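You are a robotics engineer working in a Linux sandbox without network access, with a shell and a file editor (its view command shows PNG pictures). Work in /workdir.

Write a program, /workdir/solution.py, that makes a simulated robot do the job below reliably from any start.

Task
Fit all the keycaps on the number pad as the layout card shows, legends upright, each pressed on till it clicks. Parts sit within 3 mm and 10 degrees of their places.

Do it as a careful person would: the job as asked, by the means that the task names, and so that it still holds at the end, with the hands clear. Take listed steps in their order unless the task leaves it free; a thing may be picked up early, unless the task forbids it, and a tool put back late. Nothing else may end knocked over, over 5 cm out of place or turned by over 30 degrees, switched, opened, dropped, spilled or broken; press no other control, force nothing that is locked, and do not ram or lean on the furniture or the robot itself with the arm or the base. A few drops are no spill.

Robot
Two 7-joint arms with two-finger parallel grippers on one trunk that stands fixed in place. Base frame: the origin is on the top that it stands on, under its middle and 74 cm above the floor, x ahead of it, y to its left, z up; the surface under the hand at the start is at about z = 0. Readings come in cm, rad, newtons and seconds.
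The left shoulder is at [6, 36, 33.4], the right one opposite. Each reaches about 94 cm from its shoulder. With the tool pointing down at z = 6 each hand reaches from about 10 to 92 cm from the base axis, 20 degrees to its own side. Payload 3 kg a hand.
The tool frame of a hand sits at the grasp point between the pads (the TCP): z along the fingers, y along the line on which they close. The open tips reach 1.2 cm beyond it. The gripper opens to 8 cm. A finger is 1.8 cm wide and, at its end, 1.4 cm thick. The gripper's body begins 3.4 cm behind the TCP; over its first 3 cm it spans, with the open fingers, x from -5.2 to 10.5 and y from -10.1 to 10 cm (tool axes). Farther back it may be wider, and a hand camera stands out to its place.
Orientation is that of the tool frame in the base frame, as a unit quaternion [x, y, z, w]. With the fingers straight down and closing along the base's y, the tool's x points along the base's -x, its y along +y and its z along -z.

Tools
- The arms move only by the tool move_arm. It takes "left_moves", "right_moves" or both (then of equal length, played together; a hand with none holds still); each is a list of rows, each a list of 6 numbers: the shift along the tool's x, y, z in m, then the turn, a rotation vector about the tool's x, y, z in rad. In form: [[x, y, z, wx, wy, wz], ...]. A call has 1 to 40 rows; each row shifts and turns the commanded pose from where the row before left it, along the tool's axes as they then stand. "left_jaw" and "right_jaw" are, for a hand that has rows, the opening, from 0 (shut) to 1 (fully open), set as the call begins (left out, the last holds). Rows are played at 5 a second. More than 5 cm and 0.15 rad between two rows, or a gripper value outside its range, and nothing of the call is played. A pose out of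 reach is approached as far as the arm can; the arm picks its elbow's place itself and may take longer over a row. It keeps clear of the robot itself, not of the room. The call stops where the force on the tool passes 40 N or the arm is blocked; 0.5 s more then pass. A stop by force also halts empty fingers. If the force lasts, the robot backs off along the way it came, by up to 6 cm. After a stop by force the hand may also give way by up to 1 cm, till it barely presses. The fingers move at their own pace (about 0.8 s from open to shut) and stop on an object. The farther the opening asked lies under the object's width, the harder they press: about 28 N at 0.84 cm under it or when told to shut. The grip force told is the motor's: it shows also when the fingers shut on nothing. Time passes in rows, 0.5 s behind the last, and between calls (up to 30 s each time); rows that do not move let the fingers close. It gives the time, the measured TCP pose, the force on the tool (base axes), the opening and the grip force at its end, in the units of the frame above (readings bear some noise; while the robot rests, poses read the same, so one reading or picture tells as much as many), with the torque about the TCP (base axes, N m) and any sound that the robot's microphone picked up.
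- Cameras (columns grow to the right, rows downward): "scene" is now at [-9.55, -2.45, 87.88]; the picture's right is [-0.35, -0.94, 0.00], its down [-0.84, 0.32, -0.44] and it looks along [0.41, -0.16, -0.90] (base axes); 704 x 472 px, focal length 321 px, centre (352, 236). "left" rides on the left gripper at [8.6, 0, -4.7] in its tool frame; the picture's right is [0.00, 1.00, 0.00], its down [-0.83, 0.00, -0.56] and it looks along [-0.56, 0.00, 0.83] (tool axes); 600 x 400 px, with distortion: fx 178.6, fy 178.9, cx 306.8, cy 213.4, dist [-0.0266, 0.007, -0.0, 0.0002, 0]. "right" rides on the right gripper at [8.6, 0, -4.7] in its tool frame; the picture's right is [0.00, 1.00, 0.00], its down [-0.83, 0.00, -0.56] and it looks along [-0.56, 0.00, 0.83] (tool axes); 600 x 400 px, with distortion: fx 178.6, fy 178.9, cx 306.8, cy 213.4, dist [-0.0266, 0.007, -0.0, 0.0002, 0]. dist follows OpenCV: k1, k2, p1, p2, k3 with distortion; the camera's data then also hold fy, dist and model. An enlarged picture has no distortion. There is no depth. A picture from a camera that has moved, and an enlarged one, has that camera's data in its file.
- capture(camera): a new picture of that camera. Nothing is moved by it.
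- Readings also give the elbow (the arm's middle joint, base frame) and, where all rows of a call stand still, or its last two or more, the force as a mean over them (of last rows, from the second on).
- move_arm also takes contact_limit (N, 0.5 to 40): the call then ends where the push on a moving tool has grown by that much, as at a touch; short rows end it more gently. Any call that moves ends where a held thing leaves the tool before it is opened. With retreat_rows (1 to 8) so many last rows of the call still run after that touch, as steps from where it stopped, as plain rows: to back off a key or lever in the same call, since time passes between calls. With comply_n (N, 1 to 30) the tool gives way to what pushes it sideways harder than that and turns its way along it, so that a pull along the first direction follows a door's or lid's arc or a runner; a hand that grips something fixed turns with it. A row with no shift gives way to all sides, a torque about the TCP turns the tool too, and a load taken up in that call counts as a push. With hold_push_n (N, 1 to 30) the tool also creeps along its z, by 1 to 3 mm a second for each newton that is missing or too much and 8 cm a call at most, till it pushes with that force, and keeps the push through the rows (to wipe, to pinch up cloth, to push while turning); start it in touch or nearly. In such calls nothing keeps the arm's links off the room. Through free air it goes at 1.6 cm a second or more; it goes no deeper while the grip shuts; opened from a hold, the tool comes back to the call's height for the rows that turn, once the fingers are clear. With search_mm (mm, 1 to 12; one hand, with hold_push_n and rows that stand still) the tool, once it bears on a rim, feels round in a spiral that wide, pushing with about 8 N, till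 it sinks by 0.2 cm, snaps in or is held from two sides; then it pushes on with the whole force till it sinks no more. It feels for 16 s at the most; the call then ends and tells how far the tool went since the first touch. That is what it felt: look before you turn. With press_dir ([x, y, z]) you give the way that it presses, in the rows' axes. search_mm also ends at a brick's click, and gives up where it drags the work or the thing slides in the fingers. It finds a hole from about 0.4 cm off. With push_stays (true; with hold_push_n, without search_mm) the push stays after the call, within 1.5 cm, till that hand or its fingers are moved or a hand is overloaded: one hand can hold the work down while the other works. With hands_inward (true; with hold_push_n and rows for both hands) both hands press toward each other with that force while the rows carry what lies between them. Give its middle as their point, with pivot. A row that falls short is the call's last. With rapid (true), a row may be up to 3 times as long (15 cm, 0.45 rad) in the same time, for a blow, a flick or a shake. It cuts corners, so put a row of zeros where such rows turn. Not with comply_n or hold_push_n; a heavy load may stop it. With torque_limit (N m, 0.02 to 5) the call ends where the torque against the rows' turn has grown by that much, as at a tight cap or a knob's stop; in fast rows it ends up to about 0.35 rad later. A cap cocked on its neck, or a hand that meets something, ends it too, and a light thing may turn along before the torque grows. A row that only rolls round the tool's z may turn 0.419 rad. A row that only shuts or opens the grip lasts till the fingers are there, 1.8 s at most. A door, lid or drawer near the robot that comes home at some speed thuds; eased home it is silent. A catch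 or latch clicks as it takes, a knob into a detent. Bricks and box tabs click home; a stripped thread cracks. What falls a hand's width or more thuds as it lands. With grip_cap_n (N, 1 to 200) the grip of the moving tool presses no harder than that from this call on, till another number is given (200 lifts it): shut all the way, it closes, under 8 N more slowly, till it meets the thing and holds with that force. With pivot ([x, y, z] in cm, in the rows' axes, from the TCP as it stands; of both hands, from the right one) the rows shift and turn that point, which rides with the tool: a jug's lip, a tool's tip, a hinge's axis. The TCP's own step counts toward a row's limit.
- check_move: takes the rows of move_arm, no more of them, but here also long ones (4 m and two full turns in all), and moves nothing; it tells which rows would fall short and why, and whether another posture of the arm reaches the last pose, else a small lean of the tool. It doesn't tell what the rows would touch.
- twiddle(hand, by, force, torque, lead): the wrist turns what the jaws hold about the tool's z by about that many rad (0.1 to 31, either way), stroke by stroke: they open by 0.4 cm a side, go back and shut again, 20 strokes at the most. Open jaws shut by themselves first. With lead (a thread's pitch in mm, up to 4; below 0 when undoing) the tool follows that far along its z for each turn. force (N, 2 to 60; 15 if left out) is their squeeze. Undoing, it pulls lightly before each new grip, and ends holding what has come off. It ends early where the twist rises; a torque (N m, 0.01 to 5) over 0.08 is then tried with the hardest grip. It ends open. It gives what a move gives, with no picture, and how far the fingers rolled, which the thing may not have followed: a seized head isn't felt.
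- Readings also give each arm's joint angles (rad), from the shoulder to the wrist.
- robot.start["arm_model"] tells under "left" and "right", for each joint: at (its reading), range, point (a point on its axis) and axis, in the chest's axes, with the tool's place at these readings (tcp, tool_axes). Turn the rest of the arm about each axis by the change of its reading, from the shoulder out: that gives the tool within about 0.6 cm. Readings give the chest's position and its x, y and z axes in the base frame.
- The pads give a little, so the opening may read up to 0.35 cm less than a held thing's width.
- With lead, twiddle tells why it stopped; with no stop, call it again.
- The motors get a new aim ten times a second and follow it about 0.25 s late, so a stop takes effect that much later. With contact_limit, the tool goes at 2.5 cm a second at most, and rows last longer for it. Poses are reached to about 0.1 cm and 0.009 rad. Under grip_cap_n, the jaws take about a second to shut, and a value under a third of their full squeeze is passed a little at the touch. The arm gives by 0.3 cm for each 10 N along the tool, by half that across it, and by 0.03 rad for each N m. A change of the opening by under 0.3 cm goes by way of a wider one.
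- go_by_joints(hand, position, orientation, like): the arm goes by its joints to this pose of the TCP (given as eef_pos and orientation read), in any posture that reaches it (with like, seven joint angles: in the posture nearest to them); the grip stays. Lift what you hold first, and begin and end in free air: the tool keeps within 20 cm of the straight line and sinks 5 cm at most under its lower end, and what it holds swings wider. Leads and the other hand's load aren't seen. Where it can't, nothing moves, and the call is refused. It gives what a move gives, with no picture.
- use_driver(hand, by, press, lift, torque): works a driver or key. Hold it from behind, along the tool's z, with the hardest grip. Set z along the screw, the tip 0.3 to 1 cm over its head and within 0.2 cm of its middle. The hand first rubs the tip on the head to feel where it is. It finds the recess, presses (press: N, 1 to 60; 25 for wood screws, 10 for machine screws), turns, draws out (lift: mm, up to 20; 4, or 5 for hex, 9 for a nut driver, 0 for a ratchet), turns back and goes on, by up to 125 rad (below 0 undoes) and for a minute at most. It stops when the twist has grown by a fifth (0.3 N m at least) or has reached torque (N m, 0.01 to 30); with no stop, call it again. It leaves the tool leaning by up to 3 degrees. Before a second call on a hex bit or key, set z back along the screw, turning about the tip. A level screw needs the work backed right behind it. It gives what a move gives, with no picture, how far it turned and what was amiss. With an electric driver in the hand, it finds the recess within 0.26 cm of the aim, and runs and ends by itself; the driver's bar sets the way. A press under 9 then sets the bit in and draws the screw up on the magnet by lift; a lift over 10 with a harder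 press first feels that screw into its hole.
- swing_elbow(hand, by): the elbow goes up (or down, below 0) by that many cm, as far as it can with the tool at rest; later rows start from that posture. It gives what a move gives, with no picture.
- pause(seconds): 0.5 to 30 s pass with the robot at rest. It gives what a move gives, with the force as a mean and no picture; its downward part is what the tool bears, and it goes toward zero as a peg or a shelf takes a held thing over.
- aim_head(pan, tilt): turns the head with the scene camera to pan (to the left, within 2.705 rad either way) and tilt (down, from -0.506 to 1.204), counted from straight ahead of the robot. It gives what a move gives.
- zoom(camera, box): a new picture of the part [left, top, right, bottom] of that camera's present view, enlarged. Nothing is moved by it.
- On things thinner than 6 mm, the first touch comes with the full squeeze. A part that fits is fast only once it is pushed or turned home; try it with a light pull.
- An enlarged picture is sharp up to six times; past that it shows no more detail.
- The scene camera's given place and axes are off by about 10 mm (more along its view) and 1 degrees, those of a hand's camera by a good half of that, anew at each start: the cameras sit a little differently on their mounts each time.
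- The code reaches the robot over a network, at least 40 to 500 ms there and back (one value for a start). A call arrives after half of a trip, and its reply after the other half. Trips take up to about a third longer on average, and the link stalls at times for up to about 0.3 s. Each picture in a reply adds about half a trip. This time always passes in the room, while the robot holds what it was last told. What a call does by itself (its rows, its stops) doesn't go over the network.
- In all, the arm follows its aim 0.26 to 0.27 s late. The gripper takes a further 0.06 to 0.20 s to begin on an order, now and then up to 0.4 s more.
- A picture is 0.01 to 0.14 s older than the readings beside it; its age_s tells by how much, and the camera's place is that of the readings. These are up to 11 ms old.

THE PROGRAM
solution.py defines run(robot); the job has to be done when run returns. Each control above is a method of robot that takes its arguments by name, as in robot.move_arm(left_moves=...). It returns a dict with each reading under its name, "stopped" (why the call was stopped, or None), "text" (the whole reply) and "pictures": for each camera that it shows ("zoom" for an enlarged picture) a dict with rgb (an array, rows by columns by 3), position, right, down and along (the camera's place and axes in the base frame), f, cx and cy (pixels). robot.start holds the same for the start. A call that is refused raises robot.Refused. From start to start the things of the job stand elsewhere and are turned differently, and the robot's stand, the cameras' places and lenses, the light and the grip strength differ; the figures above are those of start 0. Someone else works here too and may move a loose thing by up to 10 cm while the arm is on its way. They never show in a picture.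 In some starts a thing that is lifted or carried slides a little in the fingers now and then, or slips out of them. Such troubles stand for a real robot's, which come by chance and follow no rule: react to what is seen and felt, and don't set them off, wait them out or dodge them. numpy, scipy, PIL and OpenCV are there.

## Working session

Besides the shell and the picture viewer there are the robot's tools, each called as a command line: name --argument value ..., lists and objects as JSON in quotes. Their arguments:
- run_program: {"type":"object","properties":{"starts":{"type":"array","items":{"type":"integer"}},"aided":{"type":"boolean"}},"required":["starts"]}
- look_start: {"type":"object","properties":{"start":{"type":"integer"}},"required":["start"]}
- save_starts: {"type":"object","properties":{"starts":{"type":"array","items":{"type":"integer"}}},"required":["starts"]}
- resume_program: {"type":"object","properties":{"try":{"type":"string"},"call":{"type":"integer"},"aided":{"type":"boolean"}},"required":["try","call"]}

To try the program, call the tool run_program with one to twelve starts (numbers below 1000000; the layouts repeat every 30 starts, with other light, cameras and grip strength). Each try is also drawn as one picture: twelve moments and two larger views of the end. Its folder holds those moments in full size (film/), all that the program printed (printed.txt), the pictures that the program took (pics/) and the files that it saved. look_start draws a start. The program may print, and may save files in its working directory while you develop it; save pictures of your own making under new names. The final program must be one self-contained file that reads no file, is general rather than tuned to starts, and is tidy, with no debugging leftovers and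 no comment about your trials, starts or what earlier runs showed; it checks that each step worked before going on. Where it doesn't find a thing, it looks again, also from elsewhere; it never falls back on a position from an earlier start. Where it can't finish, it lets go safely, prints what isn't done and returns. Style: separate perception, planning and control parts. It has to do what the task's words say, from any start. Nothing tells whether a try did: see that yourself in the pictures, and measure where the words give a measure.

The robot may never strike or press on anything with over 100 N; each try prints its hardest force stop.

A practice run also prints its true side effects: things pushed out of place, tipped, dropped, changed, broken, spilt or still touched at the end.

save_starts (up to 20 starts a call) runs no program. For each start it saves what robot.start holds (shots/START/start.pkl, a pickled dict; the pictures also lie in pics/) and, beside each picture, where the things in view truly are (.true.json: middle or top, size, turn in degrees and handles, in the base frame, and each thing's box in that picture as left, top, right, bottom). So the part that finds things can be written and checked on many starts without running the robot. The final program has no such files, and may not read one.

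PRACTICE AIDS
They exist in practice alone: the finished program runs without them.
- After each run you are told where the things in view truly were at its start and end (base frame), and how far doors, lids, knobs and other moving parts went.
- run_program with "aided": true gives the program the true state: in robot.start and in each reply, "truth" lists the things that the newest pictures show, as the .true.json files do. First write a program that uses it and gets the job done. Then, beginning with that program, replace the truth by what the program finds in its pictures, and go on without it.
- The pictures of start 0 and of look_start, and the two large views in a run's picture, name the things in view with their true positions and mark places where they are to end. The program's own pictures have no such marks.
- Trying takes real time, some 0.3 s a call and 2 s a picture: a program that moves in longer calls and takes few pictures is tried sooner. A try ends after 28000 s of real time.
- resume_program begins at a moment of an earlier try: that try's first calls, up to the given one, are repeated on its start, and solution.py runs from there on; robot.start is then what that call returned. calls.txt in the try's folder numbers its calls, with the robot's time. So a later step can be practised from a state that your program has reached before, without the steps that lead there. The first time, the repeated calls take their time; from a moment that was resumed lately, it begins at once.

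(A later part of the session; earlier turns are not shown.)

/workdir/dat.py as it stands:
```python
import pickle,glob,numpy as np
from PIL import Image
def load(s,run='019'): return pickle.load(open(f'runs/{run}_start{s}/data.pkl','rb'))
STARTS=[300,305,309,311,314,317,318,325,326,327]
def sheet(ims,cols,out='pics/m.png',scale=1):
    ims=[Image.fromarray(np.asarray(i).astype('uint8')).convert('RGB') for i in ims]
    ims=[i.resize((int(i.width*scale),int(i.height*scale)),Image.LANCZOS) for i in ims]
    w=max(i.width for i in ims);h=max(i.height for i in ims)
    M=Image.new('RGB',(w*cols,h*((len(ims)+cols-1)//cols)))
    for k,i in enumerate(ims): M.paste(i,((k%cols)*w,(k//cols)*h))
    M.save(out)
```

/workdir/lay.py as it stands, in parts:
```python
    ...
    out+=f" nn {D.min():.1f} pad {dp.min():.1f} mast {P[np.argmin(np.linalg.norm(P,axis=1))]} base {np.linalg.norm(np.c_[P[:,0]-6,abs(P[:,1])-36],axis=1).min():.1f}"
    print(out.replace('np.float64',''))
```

```bash
cd /workdir; sed -n 1,330p src/p3.py
```

```text
# ======================================================================================
# Control
# ======================================================================================

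# An arm's way from over the work to behind the robot: its first joint's angle (rad) and its reach.
STATIONS = [(0.9, 45), (0, 45), (-1.1, 50), (-2.27, 58)]
# The robot's mast and columns hide these from the scene camera.
BLIND_SPOTS = [(9, 0, 0), (18, 38, 0), (18, -38, 0)]
ATTEMPTS = 12  # for one cap, between two surveys


class Setback(Exception):
    """A step did not work; the job goes on from what can be seen afterwards."""


def zoom_box(view, point, radius):
    height, width = view.rgb.shape[:2]
    half = np.array([1.5, 1]) * radius * view.f / max((point - view.position) @ view.axes[:, 2], 1)
    half = np.minimum(half, [width / 2, height / 2])
    centre = np.clip(view.project(point), half, [width, height] - half)
    return [int(v) for v in np.r_[centre - half, centre + half]]


class Arm:
    """One arm with its gripper and camera."""

    def __init__(self, robot, side):
        self.robot, self.side = robot, side
        self.lens = robot.start['pictures'][side]
        self.camera_error = None
        self.held = None  # the cap between the fingers, in the tool's frame
        self.clicked = False
        self.parked = False
        self.pose = np.zeros(5)
        self.read(robot.start)
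        self.resume()

    def read(self, reply):
        self.position = np.array(reply[self.side + '_eef_pos'])
        self.turn = Rotation.from_quat(reply[self.side + '_orientation'])
        self.opening = reply[self.side + '_opening']
        self.clicked |= any('heard' in line and ('snap' in line or 'click' in line)
                            for line in reply['text'].splitlines())

    def resume(self):
        """Take the measured pose for the commanded one."""
        y = self.turn.apply([0, 1, 0])
        yaw = np.degrees(np.arctan2(-y[0], y[1]))
        z = (spin(-yaw) * self.turn).apply([0, 0, 1])
        self.pose = np.r_[self.position, self.pose[3] + wrap(yaw - self.pose[3]), np.degrees(np.arctan2(-z[0], -z[2]))]
        self.aim = self.position, self.turn

    def at(self, part):
        return self.position + self.turn.apply(part)

    @property
    def cap(self):
        """The held cap in the base frame."""
        return Cap(self.held.key, self.at(self.held.position), self.turn * self.held.turn)

    def in_the_way(self):
        """Points round the fingers, and round the cap that they hold."""
        return np.vstack([self.at(finger_points(self.opening))] + ([self.cap.points] if self.held else []))

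    def rows(self, poses, step, sweep):
        """Rows through the poses, each with the commanded pose that it leads to."""
        (position, turn), last, rows = self.aim, self.pose, []
        for pose in poses:
            count = np.ceil(max(np.linalg.norm(pose[:3] - last[:3]) / step, np.linalg.norm(pose[3:] - last[3:]) / sweep))
            for between in np.linspace(last, pose, int(count) + 1)[1:]:
                shift = np.round(turn.inv().apply(between[:3] - position) / 100, 4)
                twist = np.round((turn.inv() * attitude(*between[3:])).as_rotvec(), 3)
                position, turn = position + 100 * turn.apply(shift), turn * Rotation.from_rotvec(twist)
                rows.append((np.r_[shift, twist].tolist(), (position, turn), between))
            last = pose
        return rows

    def reaches(self, poses):
        rows = [row for row, _, _ in self.rows(poses, 25, 50)]
        try:
            return not rows or 'fall short' not in self.robot.check_move(**{self.side + '_moves': rows})['text']
        except self.robot.Refused:
            return False

    def move(self, poses, step=4.5, opening=None, still=0, **options):
        """Play the way through the poses; gives why it was stopped, or None."""
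        rows = self.rows(poses, step, 7.5)
        rows += [([0.0] * 6, *(rows[-1][1:] if rows else (self.aim, self.pose)))] * still
        if opening is not None:
            options[self.side + '_jaw'] = float(opening) / 8
        for first in range(0, len(rows), 40):
            batch = rows[first:first + 40]
            try:
                reply = self.robot.move_arm(**{self.side + '_moves': [row for row, _, _ in batch]}, **options)
            except self.robot.Refused as refusal:
                raise Setback(f'a move was refused: {refusal}') from refusal
            self.read(reply)
            self.aim, self.pose = batch[-1][1:]
            if reply['stopped']:
                if 'contact_limit' not in options or 'measured' in reply['stopped']:
                    self.resume()
                return reply['stopped']
        return None

    def travel(self, poses, step=4.5, **options):
        """Go through free air, and make sure of arriving."""
        for _ in range(3):
            stopped = self.move(poses, step, still=1, **options)
            if stopped:
                raise Setback(f'the {self.side} arm was {stopped}')
            if np.linalg.norm(self.position - self.aim[0]) < 0.5 and (self.turn.inv() * self.aim[1]).magnitude() < 0.03:
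                return
            self.resume()
            poses = poses[-1:]
        raise Setback(f'the {self.side} arm fell short')

    def lower(self, by, force, step=0.1):
        """Go straight down till something pushes back with that force; gives whether it did."""
        stopped = self.move([raised(self.pose, -by)], step, contact_limit=force)
        if stopped:
            self.aim[0][2] = self.pose[2] = self.position[2]
        return bool(stopped)

    def settle(self, part, point, across, down, tries):
        """Creep till a part of the hand is that near to a point; gives whether it is."""
        for left in range(tries, -1, -1):
            error = point - self.at(part)
            if np.hypot(*error[:2]) < across and abs(error[2]) < down:
                return True
            if left and self.move([self.pose + np.r_[0.6 * error, 0, 0]], 0.3):
                raise Setback('the hand was stopped at fine work')
        return False

    def set_fingers(self, opening):
        self.move([], opening=opening, still=3, grip_cap_n=8)

    def rise(self, level, step=4.5):
        """Go straight up to a level, as far as the arm can."""
        if self.pose[2] < level:
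            self.move([raised(self.pose, level - self.pose[2])], step, still=1)
            self.resume()

    def swing(self, stations):
        """Swing the arm by its joints, high over everything, into a natural posture."""
        self.rise(38)
        for angle, reach in stations:
            bearing = -np.degrees(angle) * OUTWARD[self.side]
            pose = np.r_[SHOULDERS[self.side][:2] + spin(bearing).apply([reach, 0, 0])[:2], 40, bearing, 0]
            try:
                self.read(self.robot.go_by_joints(hand=self.side, position=pose[:3].tolist(),
                                                  orientation=attitude(*pose[3:]).as_quat().tolist(),
                                                  like=[angle, -0.1, 0, 2.0, 0, 1.2, 0]))
                self.pose = pose
                self.resume()
            except self.robot.Refused:
                self.travel([np.r_[pose[:3], wrist_yaw(self.side, pose, self.pose[3])[0], 0]])

    def look(self, point, radius):
        """An enlarged picture of what lies within the radius of a point."""
        eye = dict(self.lens, position=self.at(CAMERA), right=self.turn.apply([0, 1, 0]),
                   down=self.turn.apply([-0.83, 0, -0.56]), along=self.turn.apply([-0.56, 0, 0.83]))
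        box = zoom_box(View(eye, self.camera_error), point, radius)
        return View(self.robot.zoom(camera=self.side, box=box)['pictures']['zoom'], self.camera_error)


class Job:
    """The whole job: survey, calibrate, then fit one cap after the other."""

    def __init__(self, robot):
        self.robot = robot
        self.arms = [Arm(robot, side) for side in SHOULDERS]
        self.scene_map = SceneMap()
        self.legends = None
        self.pad = None
        self.tents, self.trays = [], []
        self.glimpsed = {}  # loose caps as the scene camera has them
        self.measured = {}  # loose caps as a hand's camera has them
        self.seated = set()
        self.areas, self.spots = [], []  # where to look for missing caps: from high up, and closely
        self.tried = {key: [] for key in KEYS}  # the hand poses that have been tried for a cap
        self.attempts = dict.fromkeys(KEYS, 0)
        self.pressed = set()  # caps that have been pressed where they were found

    @property
    def bench(self):
        caps = {key: replace(cap, position=np.r_[self.scene_map(cap.position), cap.position[2]])
                for key, cap in self.glimpsed.items()}
        trays = [Frame(*self.scene_map([tray.x, tray.y]), tray.yaw) for tray in self.trays]
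        return Bench([self.scene_map(foot) for foot in self.tents], trays, self.pad, self.seated,
                     {**caps, **self.measured})

    @property
    def missing(self):
        held = {arm.held.key for arm in self.arms if arm.held}
        return set(KEYS) - self.seated - held - set(self.glimpsed) - set(self.measured)

    def colours(self, keys):
        return {key: self.legends[key].colour for key in keys}

    def forget(self, key):
        self.glimpsed.pop(key, None)
        self.measured.pop(key, None)

    # ---- getting about ---------------------------------------------------------------

    def park(self, arm):
        if not arm.parked:
            arm.swing(STATIONS)
            arm.parked = True

    def enter(self, arm):
        """Bring one arm over the work in a fresh posture, with the other out of its way."""
        for other in self.arms:
            if other is not arm:
                self.park(other)
        stations = STATIONS[-2::-1] if arm.parked else STATIONS[:1]
        arm.parked = False
        arm.swing(stations)

    def find_route(self, arm, goal, then=()):
        return next((way for way in routes(self.bench, arm.pose, goal) if arm.reaches(way + list(then))), None)

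    def go_to_any(self, arm, poses, **options):
        """Go to the first of the poses that there is a way to; gives whether there was one."""
        for pose in poses:
            way = self.find_route(arm, pose)
            if way:
                arm.travel(way, **options)
                return True
        return False

    # ---- looking with the scene camera -----------------------------------------------

    def scene(self, pan=0.0, tilt=1.2):
        self.robot.aim_head(pan=pan, tilt=tilt)
        return View(self.robot.capture(camera='scene')['pictures']['scene'])

    def scene_zoom(self, box):
        return View(self.robot.zoom(camera='scene', box=[int(v) for v in box])['pictures']['zoom'])

    def read_card(self):
        for pan, tilt in ((0, 1.2), (0, 0.9), (0.4, 0.9), (-0.4, 0.9)):
            wide = self.scene(pan, tilt)
            box = find_chart(wide)
            if box is not None:
                wider = np.array(box) + np.array([-1, 0, 1, 0]) * (box[2] - box[0]) / 3
                self.legends = read_chart(self.scene_zoom(np.clip(wider, 0, wide.rgb.shape[1::-1] * 2)))
                if self.legends:
                    return
        raise Setback('the layout card could not be read')

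    def survey(self, pan):
        """Look the work top over with both arms out of the picture; gives the pad as seen."""
        for arm in self.arms:
            self.park(arm)
        wide = self.scene(pan)
        self.tents, self.trays = find_tents(wide) or self.tents, max(find_trays(wide), self.trays, key=len)
        tiles = [self.scene_zoom(zoom_box(wide, np.array([x, y, 1.0]), 12))
                 for x in (9, 28, 47) for y in (36, 12, -12, -36)]
        pad = find_pad(tiles, self.colours(self.seated), (5, 48, -35, 35))
        if pad is None or not self.tents:
            raise Setback('the pad and the card were not both seen')
        self.pad = Pad(*self.scene_map([pad.x, pad.y]), pad.yaw)
        self.glimpsed, self.measured = find_caps(tiles, self.legends, set(KEYS) - self.seated), {}
        self.areas, self.spots = [], []
        if self.missing:
            known = [pad.points] + [cap.points for cap in self.glimpsed.values()]
            odd = [np.r_[self.scene_map(spot), 0] for tile in tiles
                   for spot in odd_spots(tile, set(self.colours(self.missing).values()), known)]
            odd = sorted(filter(self.bench.open_ground, odd), key=lambda spot: np.linalg.norm(spot - CENTRE))
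            self.areas = spread_out([*np.array(BLIND_SPOTS[:1], float), *odd, *np.array(BLIND_SPOTS[1:], float)], 8)
        return pad

    # ---- looking with a hand's camera ------------------------------------------------

    def calibrate(self, arm):
        """Learn how the hand's camera sits, from the pad's stems seen from all round."""
        self.enter(arm)
        sightings = []
        for group in calibration_poses(self.bench, arm.side):
            if self.go_to_any(arm, group, opening=2.2):
                view = arm.look(self.pad.place([0, 0], STEM_LEVEL), 8.5)
                pad = find_pad([view], {}, round_about(self.pad, 6))
                if pad is not None:
                    self.pad = pad
                    sightings.append((view, see_stems(view, pad, KEYS)))
        if len(sightings) < 4:
            raise Setback(f'the {arm.side} camera saw the pad from too few sides')
        error, pad, misfit = calibrate(sightings, self.pad)
        if misfit > 0.025:
            raise Setback(f'the {arm.side} camera could not be calibrated')
        arm.camera_error, self.pad = error, pad

    def look_over_pad(self, arm):
        """Find the pad anew from above; gives the keys whose stems or seated caps show."""
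        centre = self.pad.place([0, 0], STEM_LEVEL)
        for height, radius in ((16, 8), (26, 17)):
            if self.go_to_any(arm, overhead_poses(self.bench, arm.side, centre, height, arm.pose), step=3):
                view = arm.look(centre, radius)
                pad = find_pad([view], self.colours(self.seated), round_about(self.pad, radius - 4))
                if pad is not None:
                    pad, seen = track_pad(view, pad, self.seated, self.legends, arm.in_the_way())
                if pad is not None:
                    self.pad = pad
                    return seen
        raise Setback('the pad was not found')

    def arm_over(self, point, height):
        """Bring a hand's camera over a point; gives that arm."""
        for arm in sorted(self.arms, key=lambda arm: arm.parked):
            poses = overhead_poses(self.bench, arm.side, point, height, arm.pose)
            if poses and arm.parked:
                self.enter(arm)
            if self.go_to_any(arm, poses):
                return arm
        raise Setback('neither arm gets over the place')

    def scan(self, point):
        """Look an area over for spots where a missing cap may lie."""
        arm, bench = self.arm_over(point, 24), self.bench
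        known = [self.pad.points, arm.in_the_way()] + [cap.points for cap in bench.caps.values()]
        spots = odd_spots(arm.look(point, 15), set(self.colours(self.missing).values()), known)
        self.spots += sorted(filter(bench.open_ground, spots), key=lambda spot: np.linalg.norm(spot - point))[:4]
        if np.linalg.norm(self.pad.place([0, 0], 0) - point) < 20:
            self.spots.append(self.pad.place([0, 0], STEM_LEVEL))

    def inspect(self, point):
        """Find the missing caps that lie at a spot, from above and then from one side after the other."""
        reach = 7 if self.bench.over('pad', point) else 2
```

```bash
cd /workdir; sed -n 330,643p src/p3.py; cat src/devtail.py
```

```text
        reach = 7 if self.bench.over('pad', point) else 2
        arm = self.arm_over(point, 16)
        views = [arm.look(point, reach + 2)]
        upright = {key: cap for key, cap in find_caps(views, self.legends, self.missing).items()
                   if self.bench.height(cap.points).max() < 1}
        self.measured.update(upright)
        if upright:
            return
        for bearing in range(0, 360, 90):
            eyes = [spin(bearing + aside).apply([7.5, 0, 15]) for aside in (0, 30, -30)]
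            if self.go_to_any(arm, looking_poses(self.bench, arm.side, point, eyes, arm.pose)[:4]):
                views.append(arm.look(point, reach + 2))
        while len(views) > 1 and self.missing:
            stray = self.recognise(views, point, reach)
            if stray is None:
                return
            self.measured[stray.key] = stray

    def recognise(self, views, point, reach):
        """The missing cap that fits the views best, if any does; of like caps, that with the nearest stem."""
        bench, kinds, finds = self.bench, {}, []
        for key in self.missing:
            kinds.setdefault((self.legends[key].colour, *cap_size(key)), []).append(key)
        for (colour, *_), keys in kinds.items():
            cap, misfit = find_stray(views, keys[0], colour, bench.places_round(point, reach), bench.free)
            if misfit < STRAY_MISFIT:
                key = min(keys, key=lambda key: np.linalg.norm(self.pad.cap(key).middle - cap.middle))
                finds.append((misfit, replace(cap, key=key)))
        return min(finds, key=lambda find: find[0])[1] if finds else None

    def sight(self, arm, cap):
        """The exact pose of an upright cap, from close above it."""
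        key = cap.key
        found = find_caps([arm.look(cap.middle, 3.5 + cap_size(key).sum() / 2)], self.legends, [key]).get(key)
        if found is None:
            self.forget(key)
            self.areas.insert(0, cap.position)
            raise Setback('the cap is not where it was seen')
        found = fit_cap(replace(found, position=np.r_[found.position[:2], self.bench.floor(found.position)]))[0]
        if key in self.glimpsed:
            self.scene_map.learn(self.glimpsed.pop(key).position, found.position)
        self.measured[key] = found
        if np.linalg.norm(found.position - cap.position) > 2 or abs(wrap(found.yaw - cap.yaw)) > 10:
            raise Setback('the cap has been moved')
        return found

    # ---- handling a cap --------------------------------------------------------------

    def pick(self, arm, cap, grip, way):
        """Go to the cap, grip it and lift it."""
        self.attempts[cap.key] += 1
        arm.travel(way, opening=grip.opening)
        if cap.sighting:
            cap = self.sight(arm, cap)
        take = grip.pose(arm.side, cap)
        if self.bench.shortfall(take, grip.opening, cap.key) > 0.15:
            raise Setback('there is no room for the fingers')
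        point, above = parts_at(take, grip.part), cap.points[:, 2].max() + 0.4 - parts_at(take, TIPS)[2] + 0.6
        arm.travel([raised(take, above)], 1.0)
        arm.settle(grip.part, point + [0, 0, above], 0.12, 0.3, 3)
        self.forget(cap.key)
        self.spots.insert(0, cap.middle)
        self.pressed.discard(cap.key)
        if arm.lower(arm.at(grip.part)[2] - point[2], 5, 0.2) and arm.at(grip.part)[2] > point[2] + 0.15:
            raise Setback('a finger met something')
        arm.settle(grip.part, point, 0.15, 0.05, 4)
        arm.set_fingers(0)
        if not grip.holds(arm.opening):
            arm.set_fingers(grip.opening)
            raise Setback('the fingers did not close on the cap as planned')
        self.spots.pop(0)
        inward = arm.turn.inv()
        arm.held = Cap(cap.key, inward.apply(cap.position - arm.position), inward * cap.turn)
        arm.held.position[1] -= arm.held.middle[1]
        arm.travel([carrying_pose(arm.pose, arm.held)], 1.0)

    def release(self, arm):
        """Open the fingers a little, and draw them up clear of the cap."""
        arm.set_fingers(arm.opening + 0.8)
        self.spots.insert(0, arm.cap.middle)
        arm.held = None
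        arm.move([raised(arm.pose, 0.7)], 0.2)
        arm.travel([drawn_back(raised(arm.pose, 2), 0)], 1.5)

    def put_down(self, arm):
        """Set the held cap on a free spot."""
        for pose in laying_poses(self.bench, arm.side, arm.held, arm.opening, arm.pose)[:12]:
            way = self.find_route(arm, carrying_pose(pose, arm.held), [pose])
            if way:
                arm.travel(way, 3.0)
                arm.travel([raised(pose, 1.0)], 1.0)
                arm.lower(arm.position[2] - pose[2] + 0.05, 3)
                self.release(arm)
                return
        raise Setback('there is no place to put the cap down')

    def over_stem(self, arm, grip, level):
        """The hand's pose that holds the cap over its stem, with its base at a level."""
        cap = self.pad.cap(arm.held.key, level)
        return for_arm(arm.side, pose_at(cap.position, cap.yaw + grip.twist, grip.pitch, arm.held.position))

    def hover(self, arm, grip):
        """Bring the held cap over its stem, and make sure of the hold, the pad and the stem."""
        key = arm.held.key
        for _ in range(4):
            if not self.go_to_any(arm, [hover_pose(self.over_stem(arm, grip, RESTING_LEVEL), key)], step=3):
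                raise Setback('there is no way to the pad')
            stem = self.pad.place(KEY_XY[key], STEM_LEVEL)
            view = arm.look(stem, 5)
            if not shows_cap(view, arm.cap, self.legends[key]):
                raise Setback('the cap has slid in the fingers')
            pad, seen = track_pad(view, self.pad, self.seated, self.legends, arm.in_the_way())
            if pad is None:
                self.look_over_pad(arm)
                continue
            self.pad = pad
            if key not in seen and self.missing:
                self.spots.append(stem)
                raise Setback('the stem is covered')
            if np.linalg.norm(pad.place(KEY_XY[key], STEM_LEVEL) - stem) < 0.4:
                return
        raise Setback('the pad does not lie still')

    def lay_on_stem(self, arm, grip):
        base, above = arm.held.position, self.pad.cap(arm.held.key, SEATED_TOP + 0.25).position
        # The fingertips may push the seated neighbours down, but not to the end of their travel.
        level = max(RESTING_LEVEL - 0.02, PRESSED_TOP + 0.11 + arm.at(base)[2] - arm.at(PINCH)[2])
        arm.move([self.over_stem(arm, grip, above[2])], 0.7)
        for tries_left in (2, 1, 0):
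            arm.settle(base, above, 0.05, 0.2, 6)
            if arm.lower(arm.at(base)[2] - level, 4) and arm.at(base)[2] > level + 0.2:
                self.spots.append(above)
                raise Setback('something lies in the way on the pad')
            if arm.settle(base, np.r_[above[:2], level], 0.07, 0.1, 3) or not tries_left:
                break
            above[2] = level + 0.5
            arm.move([raised(arm.pose, 0.5)], 0.3)
        self.release(arm)

    def press(self, arm, key):
        """From above a cap that lies on its stem, press it home with the shut fingers."""
        cap = self.pad.cap(key, RESTING_LEVEL)
        if not shows_cap(arm.look(cap.middle, 3.5), cap, self.legends[key]):
            raise Setback('the cap does not lie right on its stem')
        start = cap.place([0, 0, CAP_HEIGHT + 0.4])
        arm.set_fingers(0)
        arm.move([pose_at(start, arm.pose[3], PITCH, PRESS)], 1.0)
        arm.settle(PRESS, start, 0.12, 0.2, 3)
        arm.clicked = False
        for force in (5, 7, 9):
            arm.lower(arm.at(PRESS)[2] - PRESSED_TOP + 0.35, force, 0.06)
            level = arm.at(PRESS)[2]
            if arm.clicked or level > PRESSED_TOP + 0.27:
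                break
        arm.move([raised(arm.pose, 0.8)], 0.2)
        arm.travel([drawn_back(raised(arm.pose, 1.5), 0)], 1.5)
        if not arm.clicked and level > PRESSED_TOP + 0.06:
            raise Setback('the cap did not go home')
        self.seated.add(key)
        self.spots.pop(0)

    def let_go(self, arm):
        """Get rid of a held cap: on a free spot, or else gently on what lies below."""
        with suppress(Setback):
            if arm.opening > EMPTY:
                arm.travel([carrying_pose(arm.pose, arm.held)], 1.0)
                self.put_down(arm)
        if arm.held and arm.opening > EMPTY:
            arm.lower(arm.cap.points[:, 2].min(), 3, 0.3)
        if arm.held:
            self.areas.insert(0, arm.cap.position * [1, 1, 0])
            arm.held = None
            arm.set_fingers(arm.opening + 0.8)

    # ---- the steps; each gives whether the arm had a way to do it --------------------

    def seat(self, arm, cap, grip):
        take, put = grip.pose(arm.side, cap), grip.pose(arm.side, self.pad.cap(cap.key))
        lifted = raised(take, CLEAR_LEVEL)
        onward = next(routes(self.bench, lifted, hover_pose(put, cap.key)), None)
        way = onward and self.find_route(arm, drawn_back(take, 4.5), [take, lifted, *onward, raised(put, -0.5)])
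        if way:
            self.pick(arm, cap, grip, way)
            self.hover(arm, grip)
            self.lay_on_stem(arm, grip)
            self.press(arm, cap.key)
        return bool(way)

    def fetch(self, arm, cap, grip):
        take = grip.pose(arm.side, cap)
        way = self.find_route(arm, drawn_back(take, 4.5), [take, raised(take, CLEAR_LEVEL)])
        if way:
            self.pick(arm, cap, grip, way)
            self.put_down(arm)
            self.enter(arm)
        return bool(way)

    def finish(self, arm, cap, pose):
        if not self.go_to_any(arm, [pose], opening=2.2):
            return False
        self.pressed.add(cap.key)
        self.forget(cap.key)
        self.spots.insert(0, cap.middle)
        self.press(arm, cap.key)
        return True

    # ---- the order of work -----------------------------------------------------------

    def options(self):
        """What can be done next, the most pressing first: (step, arm, cap, its argument, the hand's pose)."""
        bench = self.bench
        caps = [cap for key, cap in bench.caps.items() if self.attempts[key] < ATTEMPTS]
        on_pad = [cap for cap in caps if bench.height(cap.points, cap.key).max() > 1.5 and not cap.sighting]
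        resting = [cap for cap in on_pad if cap.key not in self.pressed
                   and np.linalg.norm(cap.middle - self.pad.cap(cap.key, RESTING_LEVEL).middle) < 0.35]

        def ranked(step, caps, ways):
            options = [(cost + 2.5 * arm.parked, step, arm, cap, way) for cap in caps for arm in self.arms
                       for cost, way in ways(bench, arm.side, cap)]
            return [option[1:] for option in cheapest_first(options)]

        yield from ranked(self.finish, resting, pressing_poses)
        yield from ranked(self.fetch, on_pad, fetching_grips)
        yield from ranked(self.seat, [cap for cap in caps if cap.sighting], seating_grips)
        yield from ranked(self.fetch, caps, fetching_grips)

    def untried(self, arm, cap, pose):
        return not any(side == arm.side and (abs(pose - other) < [1, 1, 0.3, 7, 1]).all()
                       for side, other in self.tried[cap.key])

    def step(self):
        """Do the next thing; gives whether there was any."""
        if not self.missing:
            self.areas, self.spots = [], []
        if self.spots or self.areas:
            self.inspect(self.spots.pop(0)) if self.spots else self.scan(self.areas.pop(0))
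            return True
        for step, arm, cap, way in self.options():
            pose = way.pose(arm.side, cap) if isinstance(way, Grip) else way
            if self.untried(arm, cap, pose):
                if arm.parked:
                    self.enter(arm)
                    return True
                self.tried[cap.key].append((arm.side, pose))
                if step(arm, cap, way):
                    return True
        return False

    def recover(self):
        """After a setback: empty the working hand, and bring its arm into a fresh posture."""
        for arm in self.arms:
            if not arm.parked:
                with suppress(Setback):
                    if arm.held:
                        self.let_go(arm)
                    arm.rise(8, 1.0)
                    self.enter(arm)

    def work(self):
        """Go on step by step, as long as there is anything to do."""
        for _ in range(400):
            try:
                if not self.step():
                    return
            except Setback:
                self.recover()

    def prepare(self):
        for arm in self.arms:
            arm.rise(38)
        for arm in sorted(self.arms, key=lambda arm: -arm.position[1] * OUTWARD[arm.side]):
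            arm.swing(STATIONS[1:])
            arm.parked = True
        self.read_card()
        for pan in (0, 0.2, -0.2):
            with suppress(Setback):
                seen = self.survey(pan).place([0, 0], 0)
                for arm in self.arms:
                    self.calibrate(arm)
                if np.linalg.norm(seen - self.pad.place([0, 0], 0)) < 4:
                    self.scene_map.learn(seen, self.pad.place([0, 0], 0))
                    return
        raise Setback('the hand cameras could not be set against the pad')

    def do(self):
        self.prepare()
        self.work()
        for _ in range(3):
            if len(self.seated) < len(KEYS):
                with suppress(Setback):
                    self.survey(0)
                    self.look_over_pad(self.arm_over(self.pad.place([0, 0], STEM_LEVEL), 16))
                    self.spots.append(self.pad.place([0, 0], STEM_LEVEL))
                self.tried, self.attempts = {key: [] for key in KEYS}, dict.fromkeys(KEYS, 0)
                self.work()
        self.seated &= set(self.look_over_pad(self.arm_over(self.pad.place([0, 0], STEM_LEVEL), 16)))

    def clear_away(self):
        for arm in self.arms:
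            with suppress(Setback):
                if arm.held:
                    self.let_go(arm)
                arm.rise(38)


def run(robot):
    job = Job(robot)
    try:
        job.do()
    except Setback as setback:
        print(f'Stopped because {setback}.')
    job.clear_away()
    left = [f'row {GRID[key][1] + 1}, column {GRID[key][0] + 1}' for key in KEYS if key not in job.seated]
    print('Not done: the caps in ' + '; '.join(left) if left else 'All the caps are fitted.')

# ---- development harness
import time as _time, pickle as _pickle, traceback as _tb, builtins as _b
NAMES=['num lock','slash','star','seven','eight','nine','four','five','six','one','two','three','minus','plus','enter','zero','dot']
_LOG=open('log.txt','w'); _TR={}; _ST={'n':0,'t':0,'pic':0,'chk':0}; _EV=[]
def print(*a): _b.print(f"[{_ST['n']} p{_ST['pic']} {_ST['t']:.0f}s]",*a,file=_LOG,flush=True)
def _ev(s): _EV.append(s); print('!!',s)
class _Proxy:
    def __init__(s,r): s._r=r; s.start=r.start; s.Refused=r.Refused; s._f=open('replies.txt','w')
    def __getattr__(s,n):
        def f(**k):
            try: L=getattr(s._r,n)(**k)
            except s._r.Refused as e: _ev(f'REFUSED {n} {str(e)[:150]}'); raise
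            _ST['n']+=1; _ST['t']=L.get('t',_ST['t']); _ST['L']=L
            for t in L.get('truth',[]) if L.get('pictures') else []: _TR[t['name']]=t
            for p in L.get('pictures',{}).values():
                _ST['pic']+=1; q=dict(p); q['rgb']=cv2.imencode('.png',p['rgb'])[1]; q['n']=_ST['n']; q['truth']=L.get('truth')
                _pickle.dump(q,open(f"v{_ST['pic']:03d}.pkl",'wb'))
            s._f.write(f"--- {_ST['n']} {n} {({a:(b if 'moves' not in a else len(b)) for a,b in k.items()})}\n{L['text'][:900]}\n"); s._f.flush()
            if L.get('stopped') and 'as was asked' not in L['stopped']: _ev('STOP '+L['stopped'][:90])
            if 'heard' in L['text'] and 'snap' not in L['text']: _ev('HEARD '+str([l for l in L['text'].splitlines() if 'heard' in l]))
            return L
        return f
def _truth(k): return _TR.get(NAMES[k]+' keycap')
def _wrap(owner,name,after=None,before=None):
    o=getattr(owner,name) if owner else globals()[name]
    def f(*a,**k):
        if before: before(*a)
        r=o(*a,**k)
        if after: after(r,*a)
        return r
    f.__name__=name
    if owner: setattr(owner,name,f)
    else: globals()[name]=f
def _r(x,n=2): return np.round(np.asarray(x,float),n).tolist()
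def _err(c):
    t=_truth(c.key); return t and ('err',_r(c.middle-t['centre']),round(wrap(c.yaw-t['yaw']),1),'tilt',t.get('tilt'))
def _tilt(c): return round(np.degrees(np.arccos(np.clip(c.turn.apply([0,0,1])[2],-1,1))))
def _sb(s,m): Exception.__init__(s,m); _ev('setback: '+m[:100])
Setback.__init__=_sb
for _n in('seat','fetch','finish'):
    _wrap(Job,_n,lambda r,*a:r or print('  refused'),lambda j,arm,c,g,_n=_n:print(_n,arm.side,NAMES[c.key],_r(c.middle,1),round(c.yaw),'tilt',_tilt(c),(g.twist,g.pitch,round(g.width,2),round(g.level,2)) if isinstance(g,Grip) else _r(g)))
_wrap(Job,'sight',lambda c,*a:print('  sight',_r(c.position),round(c.yaw,1),_err(c)))
_wrap(Job,'pick',lambda r,j,arm,*a:print('  held',_r(arm.held.position),'opening',arm.opening))
_wrap(Job,'release',None,lambda j,arm:print('  release',_r(arm.cap.position),'tilt',_tilt(arm.cap),'off',_r(arm.cap.position-j.pad.cap(arm.held.key).position),'opening',arm.opening))
_wrap(Job,'scan',lambda r,j,p:print('  spots',_r(j.spots,1)),lambda j,p:print('scan',_r(p,1),[NAMES[k] for k in j.missing]))
_wrap(Job,'inspect',lambda r,j,p:print('  still missing',[NAMES[k] for k in j.missing]),lambda j,p:print('inspect',_r(p,1),[NAMES[k] for k in j.missing]))
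_wrap(Job,'survey',lambda r,j,p:print('survey',r,len(j.glimpsed),'trays',len(j.trays),'tents',_r(j.tents,1),'areas',_r(j.areas,1)))
_wrap(Job,'look_over_pad',lambda r,j,a:print('  pad',j.pad,len(r)))
_wrap(Job,'enter',None,lambda j,a:print('  enter',a.side))
_wrap(None,'calibrate',lambda r,s,p:print('calibrated',len(s),_r(r[0],3),round(r[2],4),r[1]))
_wrap(None,'track_pad',lambda r,v,p,*a:print('  track',r[0] and _r([r[0].x-p.x,r[0].y-p.y,r[0].yaw-p.yaw]),len(r[1])))
def _shown(r,v,c,l):
    s,p=read_legend(v,c,l,margin=12); print('  shows',r,round(s,2),_r(p-c.position),_err(c))
_wrap(None,'shows_cap',_shown)
def _low(r,arm,by,force,*a): print('    lower',force,r,'pinch',_r(arm.at(PINCH)[2]),'F',_ST['L'].get(arm.side+'_wrist_force'),'click' if 'snap' in _ST['L']['text'] else '')
_wrap(Arm,'lower',_low)
def _stray(r,views,key,colour,places,free):
    c,m=r; print('  stray',NAMES[key],len(views),len(places),round(m,3),c and (_r(c.middle),'tilt',_tilt(c),_err(c)))
_wrap(None,'find_stray',_stray)
def _dump(j,views,point,reach):
    _pickle.dump(dict(pic=_ST['pic'],n=len(views),point=point,reach=reach,err=[np.r_[a.camera_error] for a in j.arms if not a.parked][0],missing=j.missing,seated=j.seated,pad=(j.pad.x,j.pad.y,j.pad.yaw),trays=[(t.x,t.y,t.yaw) for t in j.trays],caps={k:(c.position,c.turn.as_quat()) for k,c in j.bench.caps.items()},truth=dict(_TR)),open(f"rec{_ST['pic']:03d}.pkl",'wb'))
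_wrap(Job,'recognise',None,_dump)
_wrap(Job,'read_card',lambda r,j:_pickle.dump([(l.colour,l.face) for l in j.legends],open('legends.pkl','wb')))
_run=run
def run(robot):
    t0=_time.time()
    try: _run(_Proxy(robot))
    except Exception: print(_tb.format_exc()); _b.print(_tb.format_exc()[-600:])
    print('real',round(_time.time()-t0)); _b.print(len(_EV),'events;',''.join(open('log.txt').readlines()[-2:])[-300:])
```

```bash
cd /workdir; ls runs | tail -12; cat dev.py; cat pv.py; cat lay.py | head -40; cat rp.py; ls shots | head -50; sed 's/np.float64//g' runs/026_start0/log.txt | cut -c1-170 | head -150
```

```text
022_start3
022_start7
023_start0
023_start7
024_start7
025_start7
026_start0
026_start1
026_start14
026_start17
026_start5
026_start9
from dat import *
exec(''.join(open(f'src/{n}.py').read() for n in('p0','p1','p1b','p1c','p2','p3')))
NAMES=['num lock','slash','star','seven','eight','nine','four','five','six','one','two','three','minus','plus','enter','zero','dot']
import sys,pickle,cv2,numpy as np
from dat import sheet
def pic(run,i):
    q=pickle.load(open(f'/workdir/runs/{run}/v{int(i):03d}.pkl','rb')); q['rgb']=cv2.imdecode(q['rgb'],1); return q
if __name__=='__main__':
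    run=sys.argv[1]; cols=int(sys.argv[2]); sc=float(sys.argv[3]); ims=[]
    for i in sys.argv[4:]:
        r,i=i.split(':') if ':' in i else (run,i)
        im=pic(r,i)['rgb'].copy(); cv2.putText(im,i,(4,24),0,.8,(255,255,0),2); ims.append(im)
    sheet(ims,cols,scale=sc)
import json,glob,numpy as np
def things(s):
    T={}
    for f in sorted(glob.glob(f'shots/{s}/pics/*.true.json')):
        for t in json.load(open(f))['things']: T.setdefault(t['name'],t)
    return T
if __name__=='__main__':
  for s in range(30):
    T=things(s); caps={k.replace(' keycap',''):v for k,v in T.items() if 'keycap' in k}
    card=[v for k,v in T.items() if 'layout' in k]
    pad=T['number pad']; out=f"{s} n={len(caps)} pad {pad['centre'][:2]} {pad['yaw']}"
    if card:
        c=card[0]; a=np.radians(c['yaw']); ex=np.array([np.cos(a),np.sin(a)]); ey=np.array([-ex[1],ex[0]])
        d=[]
        for k,v in caps.items():
            q=np.array(v['centre'][:2])-c['centre'][:2]; u,w=q@ex,q@ey
            d.append((round(np.hypot(max(0,abs(u)-21),max(0,abs(w)-9.65)),1),round(u),k))
        out+=f" card {sorted(d)[:3]}"
    P=np.array([v['centre'][:2] for v in caps.values()])
    D=np.linalg.norm(P[:,None]-P[None],axis=2)+np.eye(len(P))*99
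    a=np.radians(pad['yaw']); ex=np.array([np.cos(a),np.sin(a)]); ey=np.array([-ex[1],ex[0]]); q=P-pad['centre'][:2]
    dp=np.hypot(np.maximum(0,abs(q@ex)-4.5),np.maximum(0,abs(q@ey)-5.85))
    out+=f" nn {D.min():.1f} pad {dp.min():.1f} mast {P[np.argmin(np.linalg.norm(P,axis=1))]} base {np.linalg.norm(np.c_[P[:,0]-6,abs(P[:,1])-36],axis=1).min():.1f}"
    print(out.replace('np.float64',''))
import sys,re
run=sys.argv[1]; T=open(f'/workdir/runs/{run}/replies.txt').read().split('--- ')[1:]
want=set()
for a in sys.argv[2:]:
    lo,_,hi=a.partition('-'); want|=set(range(int(lo),int(hi or lo)+1))
for t in T:
    n=int(t.split()[0])
    if n in want:
        L=t.splitlines(); side='left' if 'left' in L[0] else 'right'
        if 'check_move' in L[0]: print(L[0],' '.join(L[1:])[:230])
        else: print(re.sub("[{}']|_moves|move_arm ",'',L[0])[:70],'|',' '.join(re.sub(side+'_|eef_|wrist_|,','',l) for l in L[1:] if (l.startswith(side+'_') and any(w in l for w in('pos','wrist_force:','opening','gripper'))) or 'heard' in l or 'short' in l)[:230])
0
1
10
11
12
13
14
15
16
17
18
19
2
20
21
22
23
24
25
26
27
28
29
3
4
5
6
7
8
9
[32 p19 26s] survey Pad(x=(19.799999999999997), y=(-6.999999999999517), yaw=99) 17 trays 2 tents [[[48.9, -38.2], [46.8, 3.1]], [[55.2, 23.8], [53.7, 65.0]]] areas []
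[32 p19 26s]   enter left
[56 p26 59s] calibrated 7 [0.168, 0.545, -0.81, 0.012, -0.011, 0.011, -0.0] 0.0042 Pad(x=(18.567006888829553), y=(-5.32850050770545), yaw=(97.38733414106221))
[56 p26 59s]   enter right
[85 p33 102s] calibrated 7 [0.194, -0.126, -0.256, -0.006, 0.01, 0.001, -0.0] 0.0056 Pad(x=(18.720209948254823), y=(-5.353157295551687), yaw=(97.34702625555248))
[85 p33 102s] seat right six [19.3, 3.4, 0.8] 24 tilt 0 (0, 15, (1.4), 0.17)
[88 p34 108s]   sight [19.47, 3.46, 0.0] 22.8 ('err', [0.07, -0.04, -0.03], (-0.2), 'tilt', 0)
[90 p34 112s]     lower 5 False pinch 0.84 F [0.5, -0.4, -0.5] 
[94 p34 118s]   held [-0.82, 0.0, 1.91] opening 1.42
[97 p35 121s]   shows True 0.82 [0.13, -0.04, -0.0] ('err', [0.03, 0.09, -0.08], (1.1), 'tilt', 0)
[97 p35 121s]   track [-0.01, -0.02, -0.02] 15
[100 p35 126s]     lower 4 False pinch 3.11 F [-0.3, -1.1, 0.8] 
[100 p35 126s]   release [18.59, -4.47, 2.39] tilt 0 off [0.01, -0.04, 0.15] opening 1.42
[104 p36 130s]   shows False 0.54 [0.11, -0.35, 0.0] ('err', [-0.01, 0.07, -0.33], (4.3), 'tilt', 40)
[104 p36 130s] !! setback: the cap does not lie right on its stem
[105 p36 131s]   enter right
[107 p36 135s] inspect [18.6, -4.5, 3.0] ['six']
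[122 p41 145s]   stray six 5 18816 0.443 ([18.7, -4.61, 3.24], 'tilt', 40, ('err', [0.1, -0.11, -0.06], (-179.1), 'tilt', 40))
[122 p41 145s]   still missing []
[122 p41 145s] finish right six [18.7, -4.6, 3.2] -86 tilt 40 [18.66, -4.98, 7.43, 97.33, 15.0]
[125 p42 154s]   shows False 0.58 [0.14, -0.35, 0.0] ('err', [-0.01, 0.07, -0.33], (4.3), 'tilt', 40)
[125 p42 154s] !! setback: the cap does not lie right on its stem
[126 p42 155s]   enter right
[128 p42 159s] inspect [18.7, -4.6, 3.2] ['six']
[143 p47 169s]   stray six 5 18816 0.44 ([18.69, -4.57, 3.26], 'tilt', 43, ('err', [0.09, -0.07, -0.04], (-179.6), 'tilt', 40))
[143 p47 169s]   still missing []
[143 p47 169s] fetch right six [18.7, -4.6, 3.3] -87 tilt 43 (180, 0, (2.01), -0.2)
[148 p47 185s]     lower 5 False pinch 3.08 F [-0.2, 0.3, 0.4] 
[150 p47 189s]   held [-0.41, -0.01, 1.43] opening 1.79
[154 p47 197s]     lower 3 False pinch 0.58 F [0.9, -1.1, 1.2] 
[154 p47 197s]   release [31.05, 7.86, 0.62] tilt 1 off [12.46, 12.29, -1.62] opening 1.79
[157 p47 201s]   enter right
[159 p47 206s] inspect [31.0, 7.9, 1.2] ['six']
[162 p48 208s]   still missing []
[162 p48 208s] seat right six [31.1, 7.3, 0.8] 86 tilt 0 (0, 15, (1.4), 0.17)
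[165 p49 211s]   sight [31.07, 7.35, 0.4] 86.4 ('err', [0.17, -0.05, -0.03], (0.4), 'tilt', 0)
[167 p49 215s]     lower 5 False pinch 1.17 F [0.2, 0.4, 0.2] 
[169 p49 219s]   held [-0.95, 0.0, 1.92] opening 1.44
[172 p50 221s]   shows True 0.84 [0.12, 0.05, -0.0] ('err', [-0.02, 0.01, -0.05], (-0.6), 'tilt', 0)
[172 p50 221s]   track [0.02, -0.01, -0.01] 15
[179 p50 229s]     lower 4 False pinch 3.17 F [-0.9, 0.5, 0.7] 
[179 p50 229s]   release [18.56, -4.45, 2.41] tilt 0 off [-0.04, -0.01, 0.17] opening 1.44
[183 p51 233s]   shows True 0.97 [0.03, 0.0, 0.0] ('err', [0.1, -0.04, -0.03], (-2.7), 'tilt', 0)
[186 p51 241s]     lower 5 True pinch 3.09 F [0.2, -0.3, 0.1] click
[188 p51 244s] seat right nine [25.1, 6.0, 0.8] -76 tilt 0 (270, 15, (1.4), 0.17)
[191 p52 248s] !! setback: the cap is not where it was seen
[192 p52 249s]   enter right
[194 p52 255s] scan [25.1, 6.0, 0.2] ['nine']
[197 p53 257s]   spots [[30.0, 4.3, 0.7], [18.7, -5.4, 2.3]]
[197 p53 257s] inspect [30.0, 4.3, 0.7] ['nine']
[200 p54 259s]   still missing []
[200 p54 259s] seat right num lock [35.2, -8.3, 0.8] 174 tilt 0 (0, 15, (1.4), 0.17)
[203 p55 265s]   sight [35.04, -8.39, 0.0] 172.7 ('err', [0.14, 0.01, -0.03], (-0.3), 'tilt', 0)
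[207 p55 270s]     lower 5 False pinch 0.76 F [0.2, 0.6, 0.7] 
[209 p55 274s]   held [-0.95, 0.0, 1.9] opening 1.41
[212 p56 277s]   shows False 0.87 [0.14, 0.11, 0.0] ('err', [0.04, -0.14, 0.05], (-0.5), 'tilt', 0)
[212 p56 277s] !! setback: the cap has slid in the fingers
[217 p56 287s]     lower 3 True pinch 1.14 F [-0.3, 0.0, 1.7] 
[217 p56 287s]   release [28.24, 10.09, 0.4] tilt 0 off [12.93, 18.79, -1.84] opening 1.41
[221 p56 292s]   enter right
[223 p56 296s] inspect [28.2, 10.1, 1.0] ['num lock']
[226 p57 298s]   still missing []
[226 p57 298s] seat right num lock [28.4, 10.2, 0.8] 91 tilt 0 (0, 15, (1.4), 0.17)
[229 p58 301s]   sight [28.4, 10.19, 0.4] 90.5 ('err', [0.1, -0.01, -0.03], (0.5), 'tilt', 0)
[231 p58 305s]     lower 5 False pinch 1.24 F [-0.4, 0.1, 0.8] 
[234 p58 309s]   held [-0.89, 0.0, 1.9] opening 1.4
[237 p59 312s]   shows False 0.88 [0.14, 0.11, 0.0] ('err', [0.0, -0.05, -0.01], (0.1), 'tilt', 1)
[237 p59 312s] !! setback: the cap has slid in the fingers
[242 p59 321s]     lower 3 False pinch 1.15 F [0.0, -0.9, -0.6] 
[242 p59 321s]   release [27.97, 10.11, 0.42] tilt 0 off [12.66, 18.81, -1.82] opening 1.4
[246 p59 326s]   enter right
[248 p59 330s] inspect [28.0, 10.1, 1.0] ['num lock']
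[251 p60 332s]   still missing []
[251 p60 332s] seat right five [29.0, -7.2, 0.8] -93 tilt 0 (270, 15, (1.4), 0.17)
[254 p61 337s]   sight [29.04, -7.13, 0.0] -94.0 ('err', [0.14, -0.03, -0.03], (-0.0), 'tilt', 0)
[256 p61 341s]     lower 5 False pinch 0.85 F [-0.5, -0.5, 1.2] 
[260 p61 347s]   held [-0.89, 0.0, 1.9] opening 1.38
[263 p62 352s]   shows False 0.81 [0.24, 0.0, 0.0] ('err', [-0.21, 0.03, 0.02], (0.4), 'tilt', 0)
[263 p62 352s] !! setback: the cap has slid in the fingers
[268 p62 360s]     lower 3 False pinch 0.74 F [-0.1, -0.2, 0.0] 
[268 p62 360s]   release [29.96, -4.06, 0.01] tilt 0 off [11.11, 2.26, -2.23] opening 1.38
[272 p62 366s]   enter right
[274 p62 370s] inspect [30.0, -4.1, 0.6] ['five']
[277 p63 372s]   still missing []
[277 p63 372s] seat right five [30.3, -4.1, 0.8] 90 tilt 0 (0, 15, (1.4), 0.17)
[280 p64 375s]   sight [30.27, -4.11, 0.0] 90.1 ('err', [0.17, -0.01, -0.03], (0.1), 'tilt', 0)
[283 p64 380s]     lower 5 False pinch 0.87 F [0.6, -0.7, -0.6] 
[286 p64 384s]   held [-0.86, -0.0, 1.93] opening 1.43
[289 p65 386s]   shows True 0.83 [0.11, 0.11, 0.0] ('err', [0.01, -0.08, -0.01], (-0.4), 'tilt', 0)
[289 p65 386s]   track [-0.01, 0.03, 0.07] 12
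[293 p65 392s]     lower 4 False pinch 2.99 F [0.1, -1.0, 2.0] 
[303 p65 402s]     lower 4 False pinch 3.2 F [-1.3, 0.2, -0.3] 
[303 p65 402s]   release [18.79, -6.33, 2.45] tilt 0 off [-0.05, -0.03, 0.21] opening 1.43
[307 p66 406s]   shows True 0.97 [0.0, 0.0, 0.0] ('err', [0.14, 0.0, -0.03], (1.4), 'tilt', 0)
[311 p66 415s]     lower 5 True pinch 3.11 F [0.1, -0.5, 1.6] click
[313 p66 417s] seat right two [11.6, 5.5, 0.8] -11 tilt 0 (90, 15, (1.4), 0.17)
[316 p67 419s]   sight [11.76, 5.58, 0.0] -12.2 ('err', [0.16, -0.02, -0.03], (-0.2), 'tilt', 0)
[319 p67 424s]     lower 5 False pinch 0.75 F [0.0, -0.6, 1.0] 
[321 p67 428s]   held [-0.9, -0.0, 1.92] opening 1.39
[324 p68 434s]   shows False 0.68 [0.15, 0.05, 0.0] ('err', [-0.01, -0.05, 0.02], (0.2), 'tilt', 0)
[324 p68 434s] !! setback: the cap has slid in the fingers
[329 p68 442s]     lower 3 True pinch 0.77 F [-0.2, -0.9, 0.2] 
[329 p68 442s]   release [29.97, -3.84, 0.02] tilt 0 off [9.24, 2.22, -2.22] opening 1.39
[333 p68 448s]   enter right
[335 p68 453s] inspect [30.0, -3.8, 0.6] ['two']
[338 p69 456s]   still missing []
[338 p69 456s] seat right two [30.1, -3.9, 0.8] 90 tilt 0 (0, 15, (1.4), 0.17)
[341 p70 458s]   sight [30.11, -3.88, 0.0] 89.4 ('err', [0.11, -0.08, -0.03], (-0.6), 'tilt', 0)
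[344 p70 463s]     lower 5 False pinch 0.78 F [0.6, 0.6, -0.3] 
[346 p70 467s]   held [-0.85, -0.0, 1.95] opening 1.41
[349 p71 469s]   shows True 0.81 [0.16, -0.04, 0.0] ('err', [-0.03, 0.01, -0.03], (-1.2), 'tilt', 0)
[349 p71 469s]   track [0.01, -0.02, -0.07] 11
[357 p71 478s]     lower 4 False pinch 3.28 F [-0.2, 0.6, 0.3] 
[358 p71 479s]   release [20.75, -6.04, 2.39] tilt 0 off [0.01, 0.04, 0.15] opening 1.4
[362 p72 483s]   shows True 0.97 [0.0, 0.0, 0.0] ('err', [0.14, 0.02, -0.03], (2.3), 'tilt', 0)
[366 p72 492s]     lower 5 True pinch 3.09 F [0.6, 0.5, 0.5] click
[368 p72 494s] seat right num lock [28.1, 10.1, 0.8] 90 tilt 0 (270, 15, (1.4), 0.17)
[371 p73 498s]   sight [28.03, 10.17, 0.4] 89.8 ('err', [0.03, -0.03, -0.03], (-0.2), 'tilt', 0)
[375 p73 503s]     lower 5 False pinch 1.22 F [0.1, -0.4, 0.3] 
[381 p73 510s]   held [-0.89, 0.0, 1.86] opening 1.45
[384 p74 513s]   shows True 0.93 [0.0, 0.0, 0.0] ('err', [0.05, 0.04, -0.03], (0.0), 'tilt', 1)
[384 p74 513s]   track [-0.06, -0.01, -0.07] 5
[388 p74 519s]     lower 4 False pinch 3.19 F [-0.6, 1.6, 0.7] 
[389 p74 520s]   release [15.25, -8.7, 2.47] tilt 0 off [-0.0, -0.0, 0.23] opening 1.45
[393 p75 524s]   shows True 0.98 [0.03, 0.0, 0.0] ('err', [0.05, -0.0, -0.03], (-0.8), 'tilt', 0)
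[397 p75 532s]     lower 5 True pinch 3.1 F [-0.3, 0.1, 1.8] click
[399 p75 535s] seat right plus [30.4, -17.1, 0.8] 33 tilt 0 (90, 15, (1.4), 0.17)
[402 p76 539s]   sight [30.13, -17.0, 0.4] 31.8 ('err', [0.13, 0.0, -0.03], (-0.2), 'tilt', 0)
[405 p76 544s]     lower 5 False pinch 1.23 F [-1.1, -0.6, 0.1] 
[408 p76 548s]   held [-0.94, -0.0, 1.89] opening 1.43
[411 p77 551s]   shows False 0.0 [-0.31, -0.4, 0.0] ('err', [0.08, 0.05, -0.09], (0.2), 'tilt', 1)
[411 p77 551s] !! setback: the cap has slid in the fingers
[416 p77 559s]     lower 3 False pinch 0.75 F [0.2, 0.7, 0.5] 
[416 p77 559s]   release [29.94, -3.85, 0.02] tilt 0 off [12.58, -1.17, -2.22] opening 1.43
[420 p77 565s]   enter right
[422 p77 571s] inspect [29.9, -3.8, 0.6] ['plus']
[437 p82 582s]   stray plus 5 1536 0.298 ([30.05, -3.85, 0.49], 'tilt', 2, ('err', [0.15, 0.05, -0.11], (-0.7), 'tilt', 0))
[437 p82 582s]   still missing []
[437 p82 582s] seat right seven [34.0, -27.5, 0.8] -173 tilt 0 (270, 15, (1.4), 0.17)
[440 p83 591s]   sight [33.81, -27.28, 0.4] -173.2 ('err', [0.11, 0.02, -0.03], (-0.2), 'tilt', 0)
[442 p83 595s]     lower 5 False pinch 1.08 F [0.3, 0.7, 0.3] 
[445 p83 600s]   held [-0.95, 0.0, 1.92] opening 1.41
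[448 p84 603s]   shows True 0.74 [0.15, -0.01, -0.0] ('err', [-0.03, 0.01, -0.0], (0.2), 'tilt', 1)
[448 p84 603s]   track [0.02, 0.03, 0.02] 9
[453 p84 610s]     lower 4 False pinch 3.2 F [-1.0, -1.4, -0.1] 
[453 p84 610s]   release [17.14, -8.44, 2.44] tilt 0 off [-0.02, -0.01, 0.2] opening 1.41
[457 p85 614s]   shows True 0.88 [-0.06, -0.04, 0.0] ('err', [0.06, -0.03, -0.03], (2.3), 'tilt', 0)
[461 p85 623s]     lower 5 True pinch 3.09 F [0.2, 0.3, 0.9] click
[463 p85 625s]   enter left
[471 p85 646s] seat left three [37.3, 11.3, 0.8] 24 tilt 0 (180, 15, (1.4), 0.17)
```

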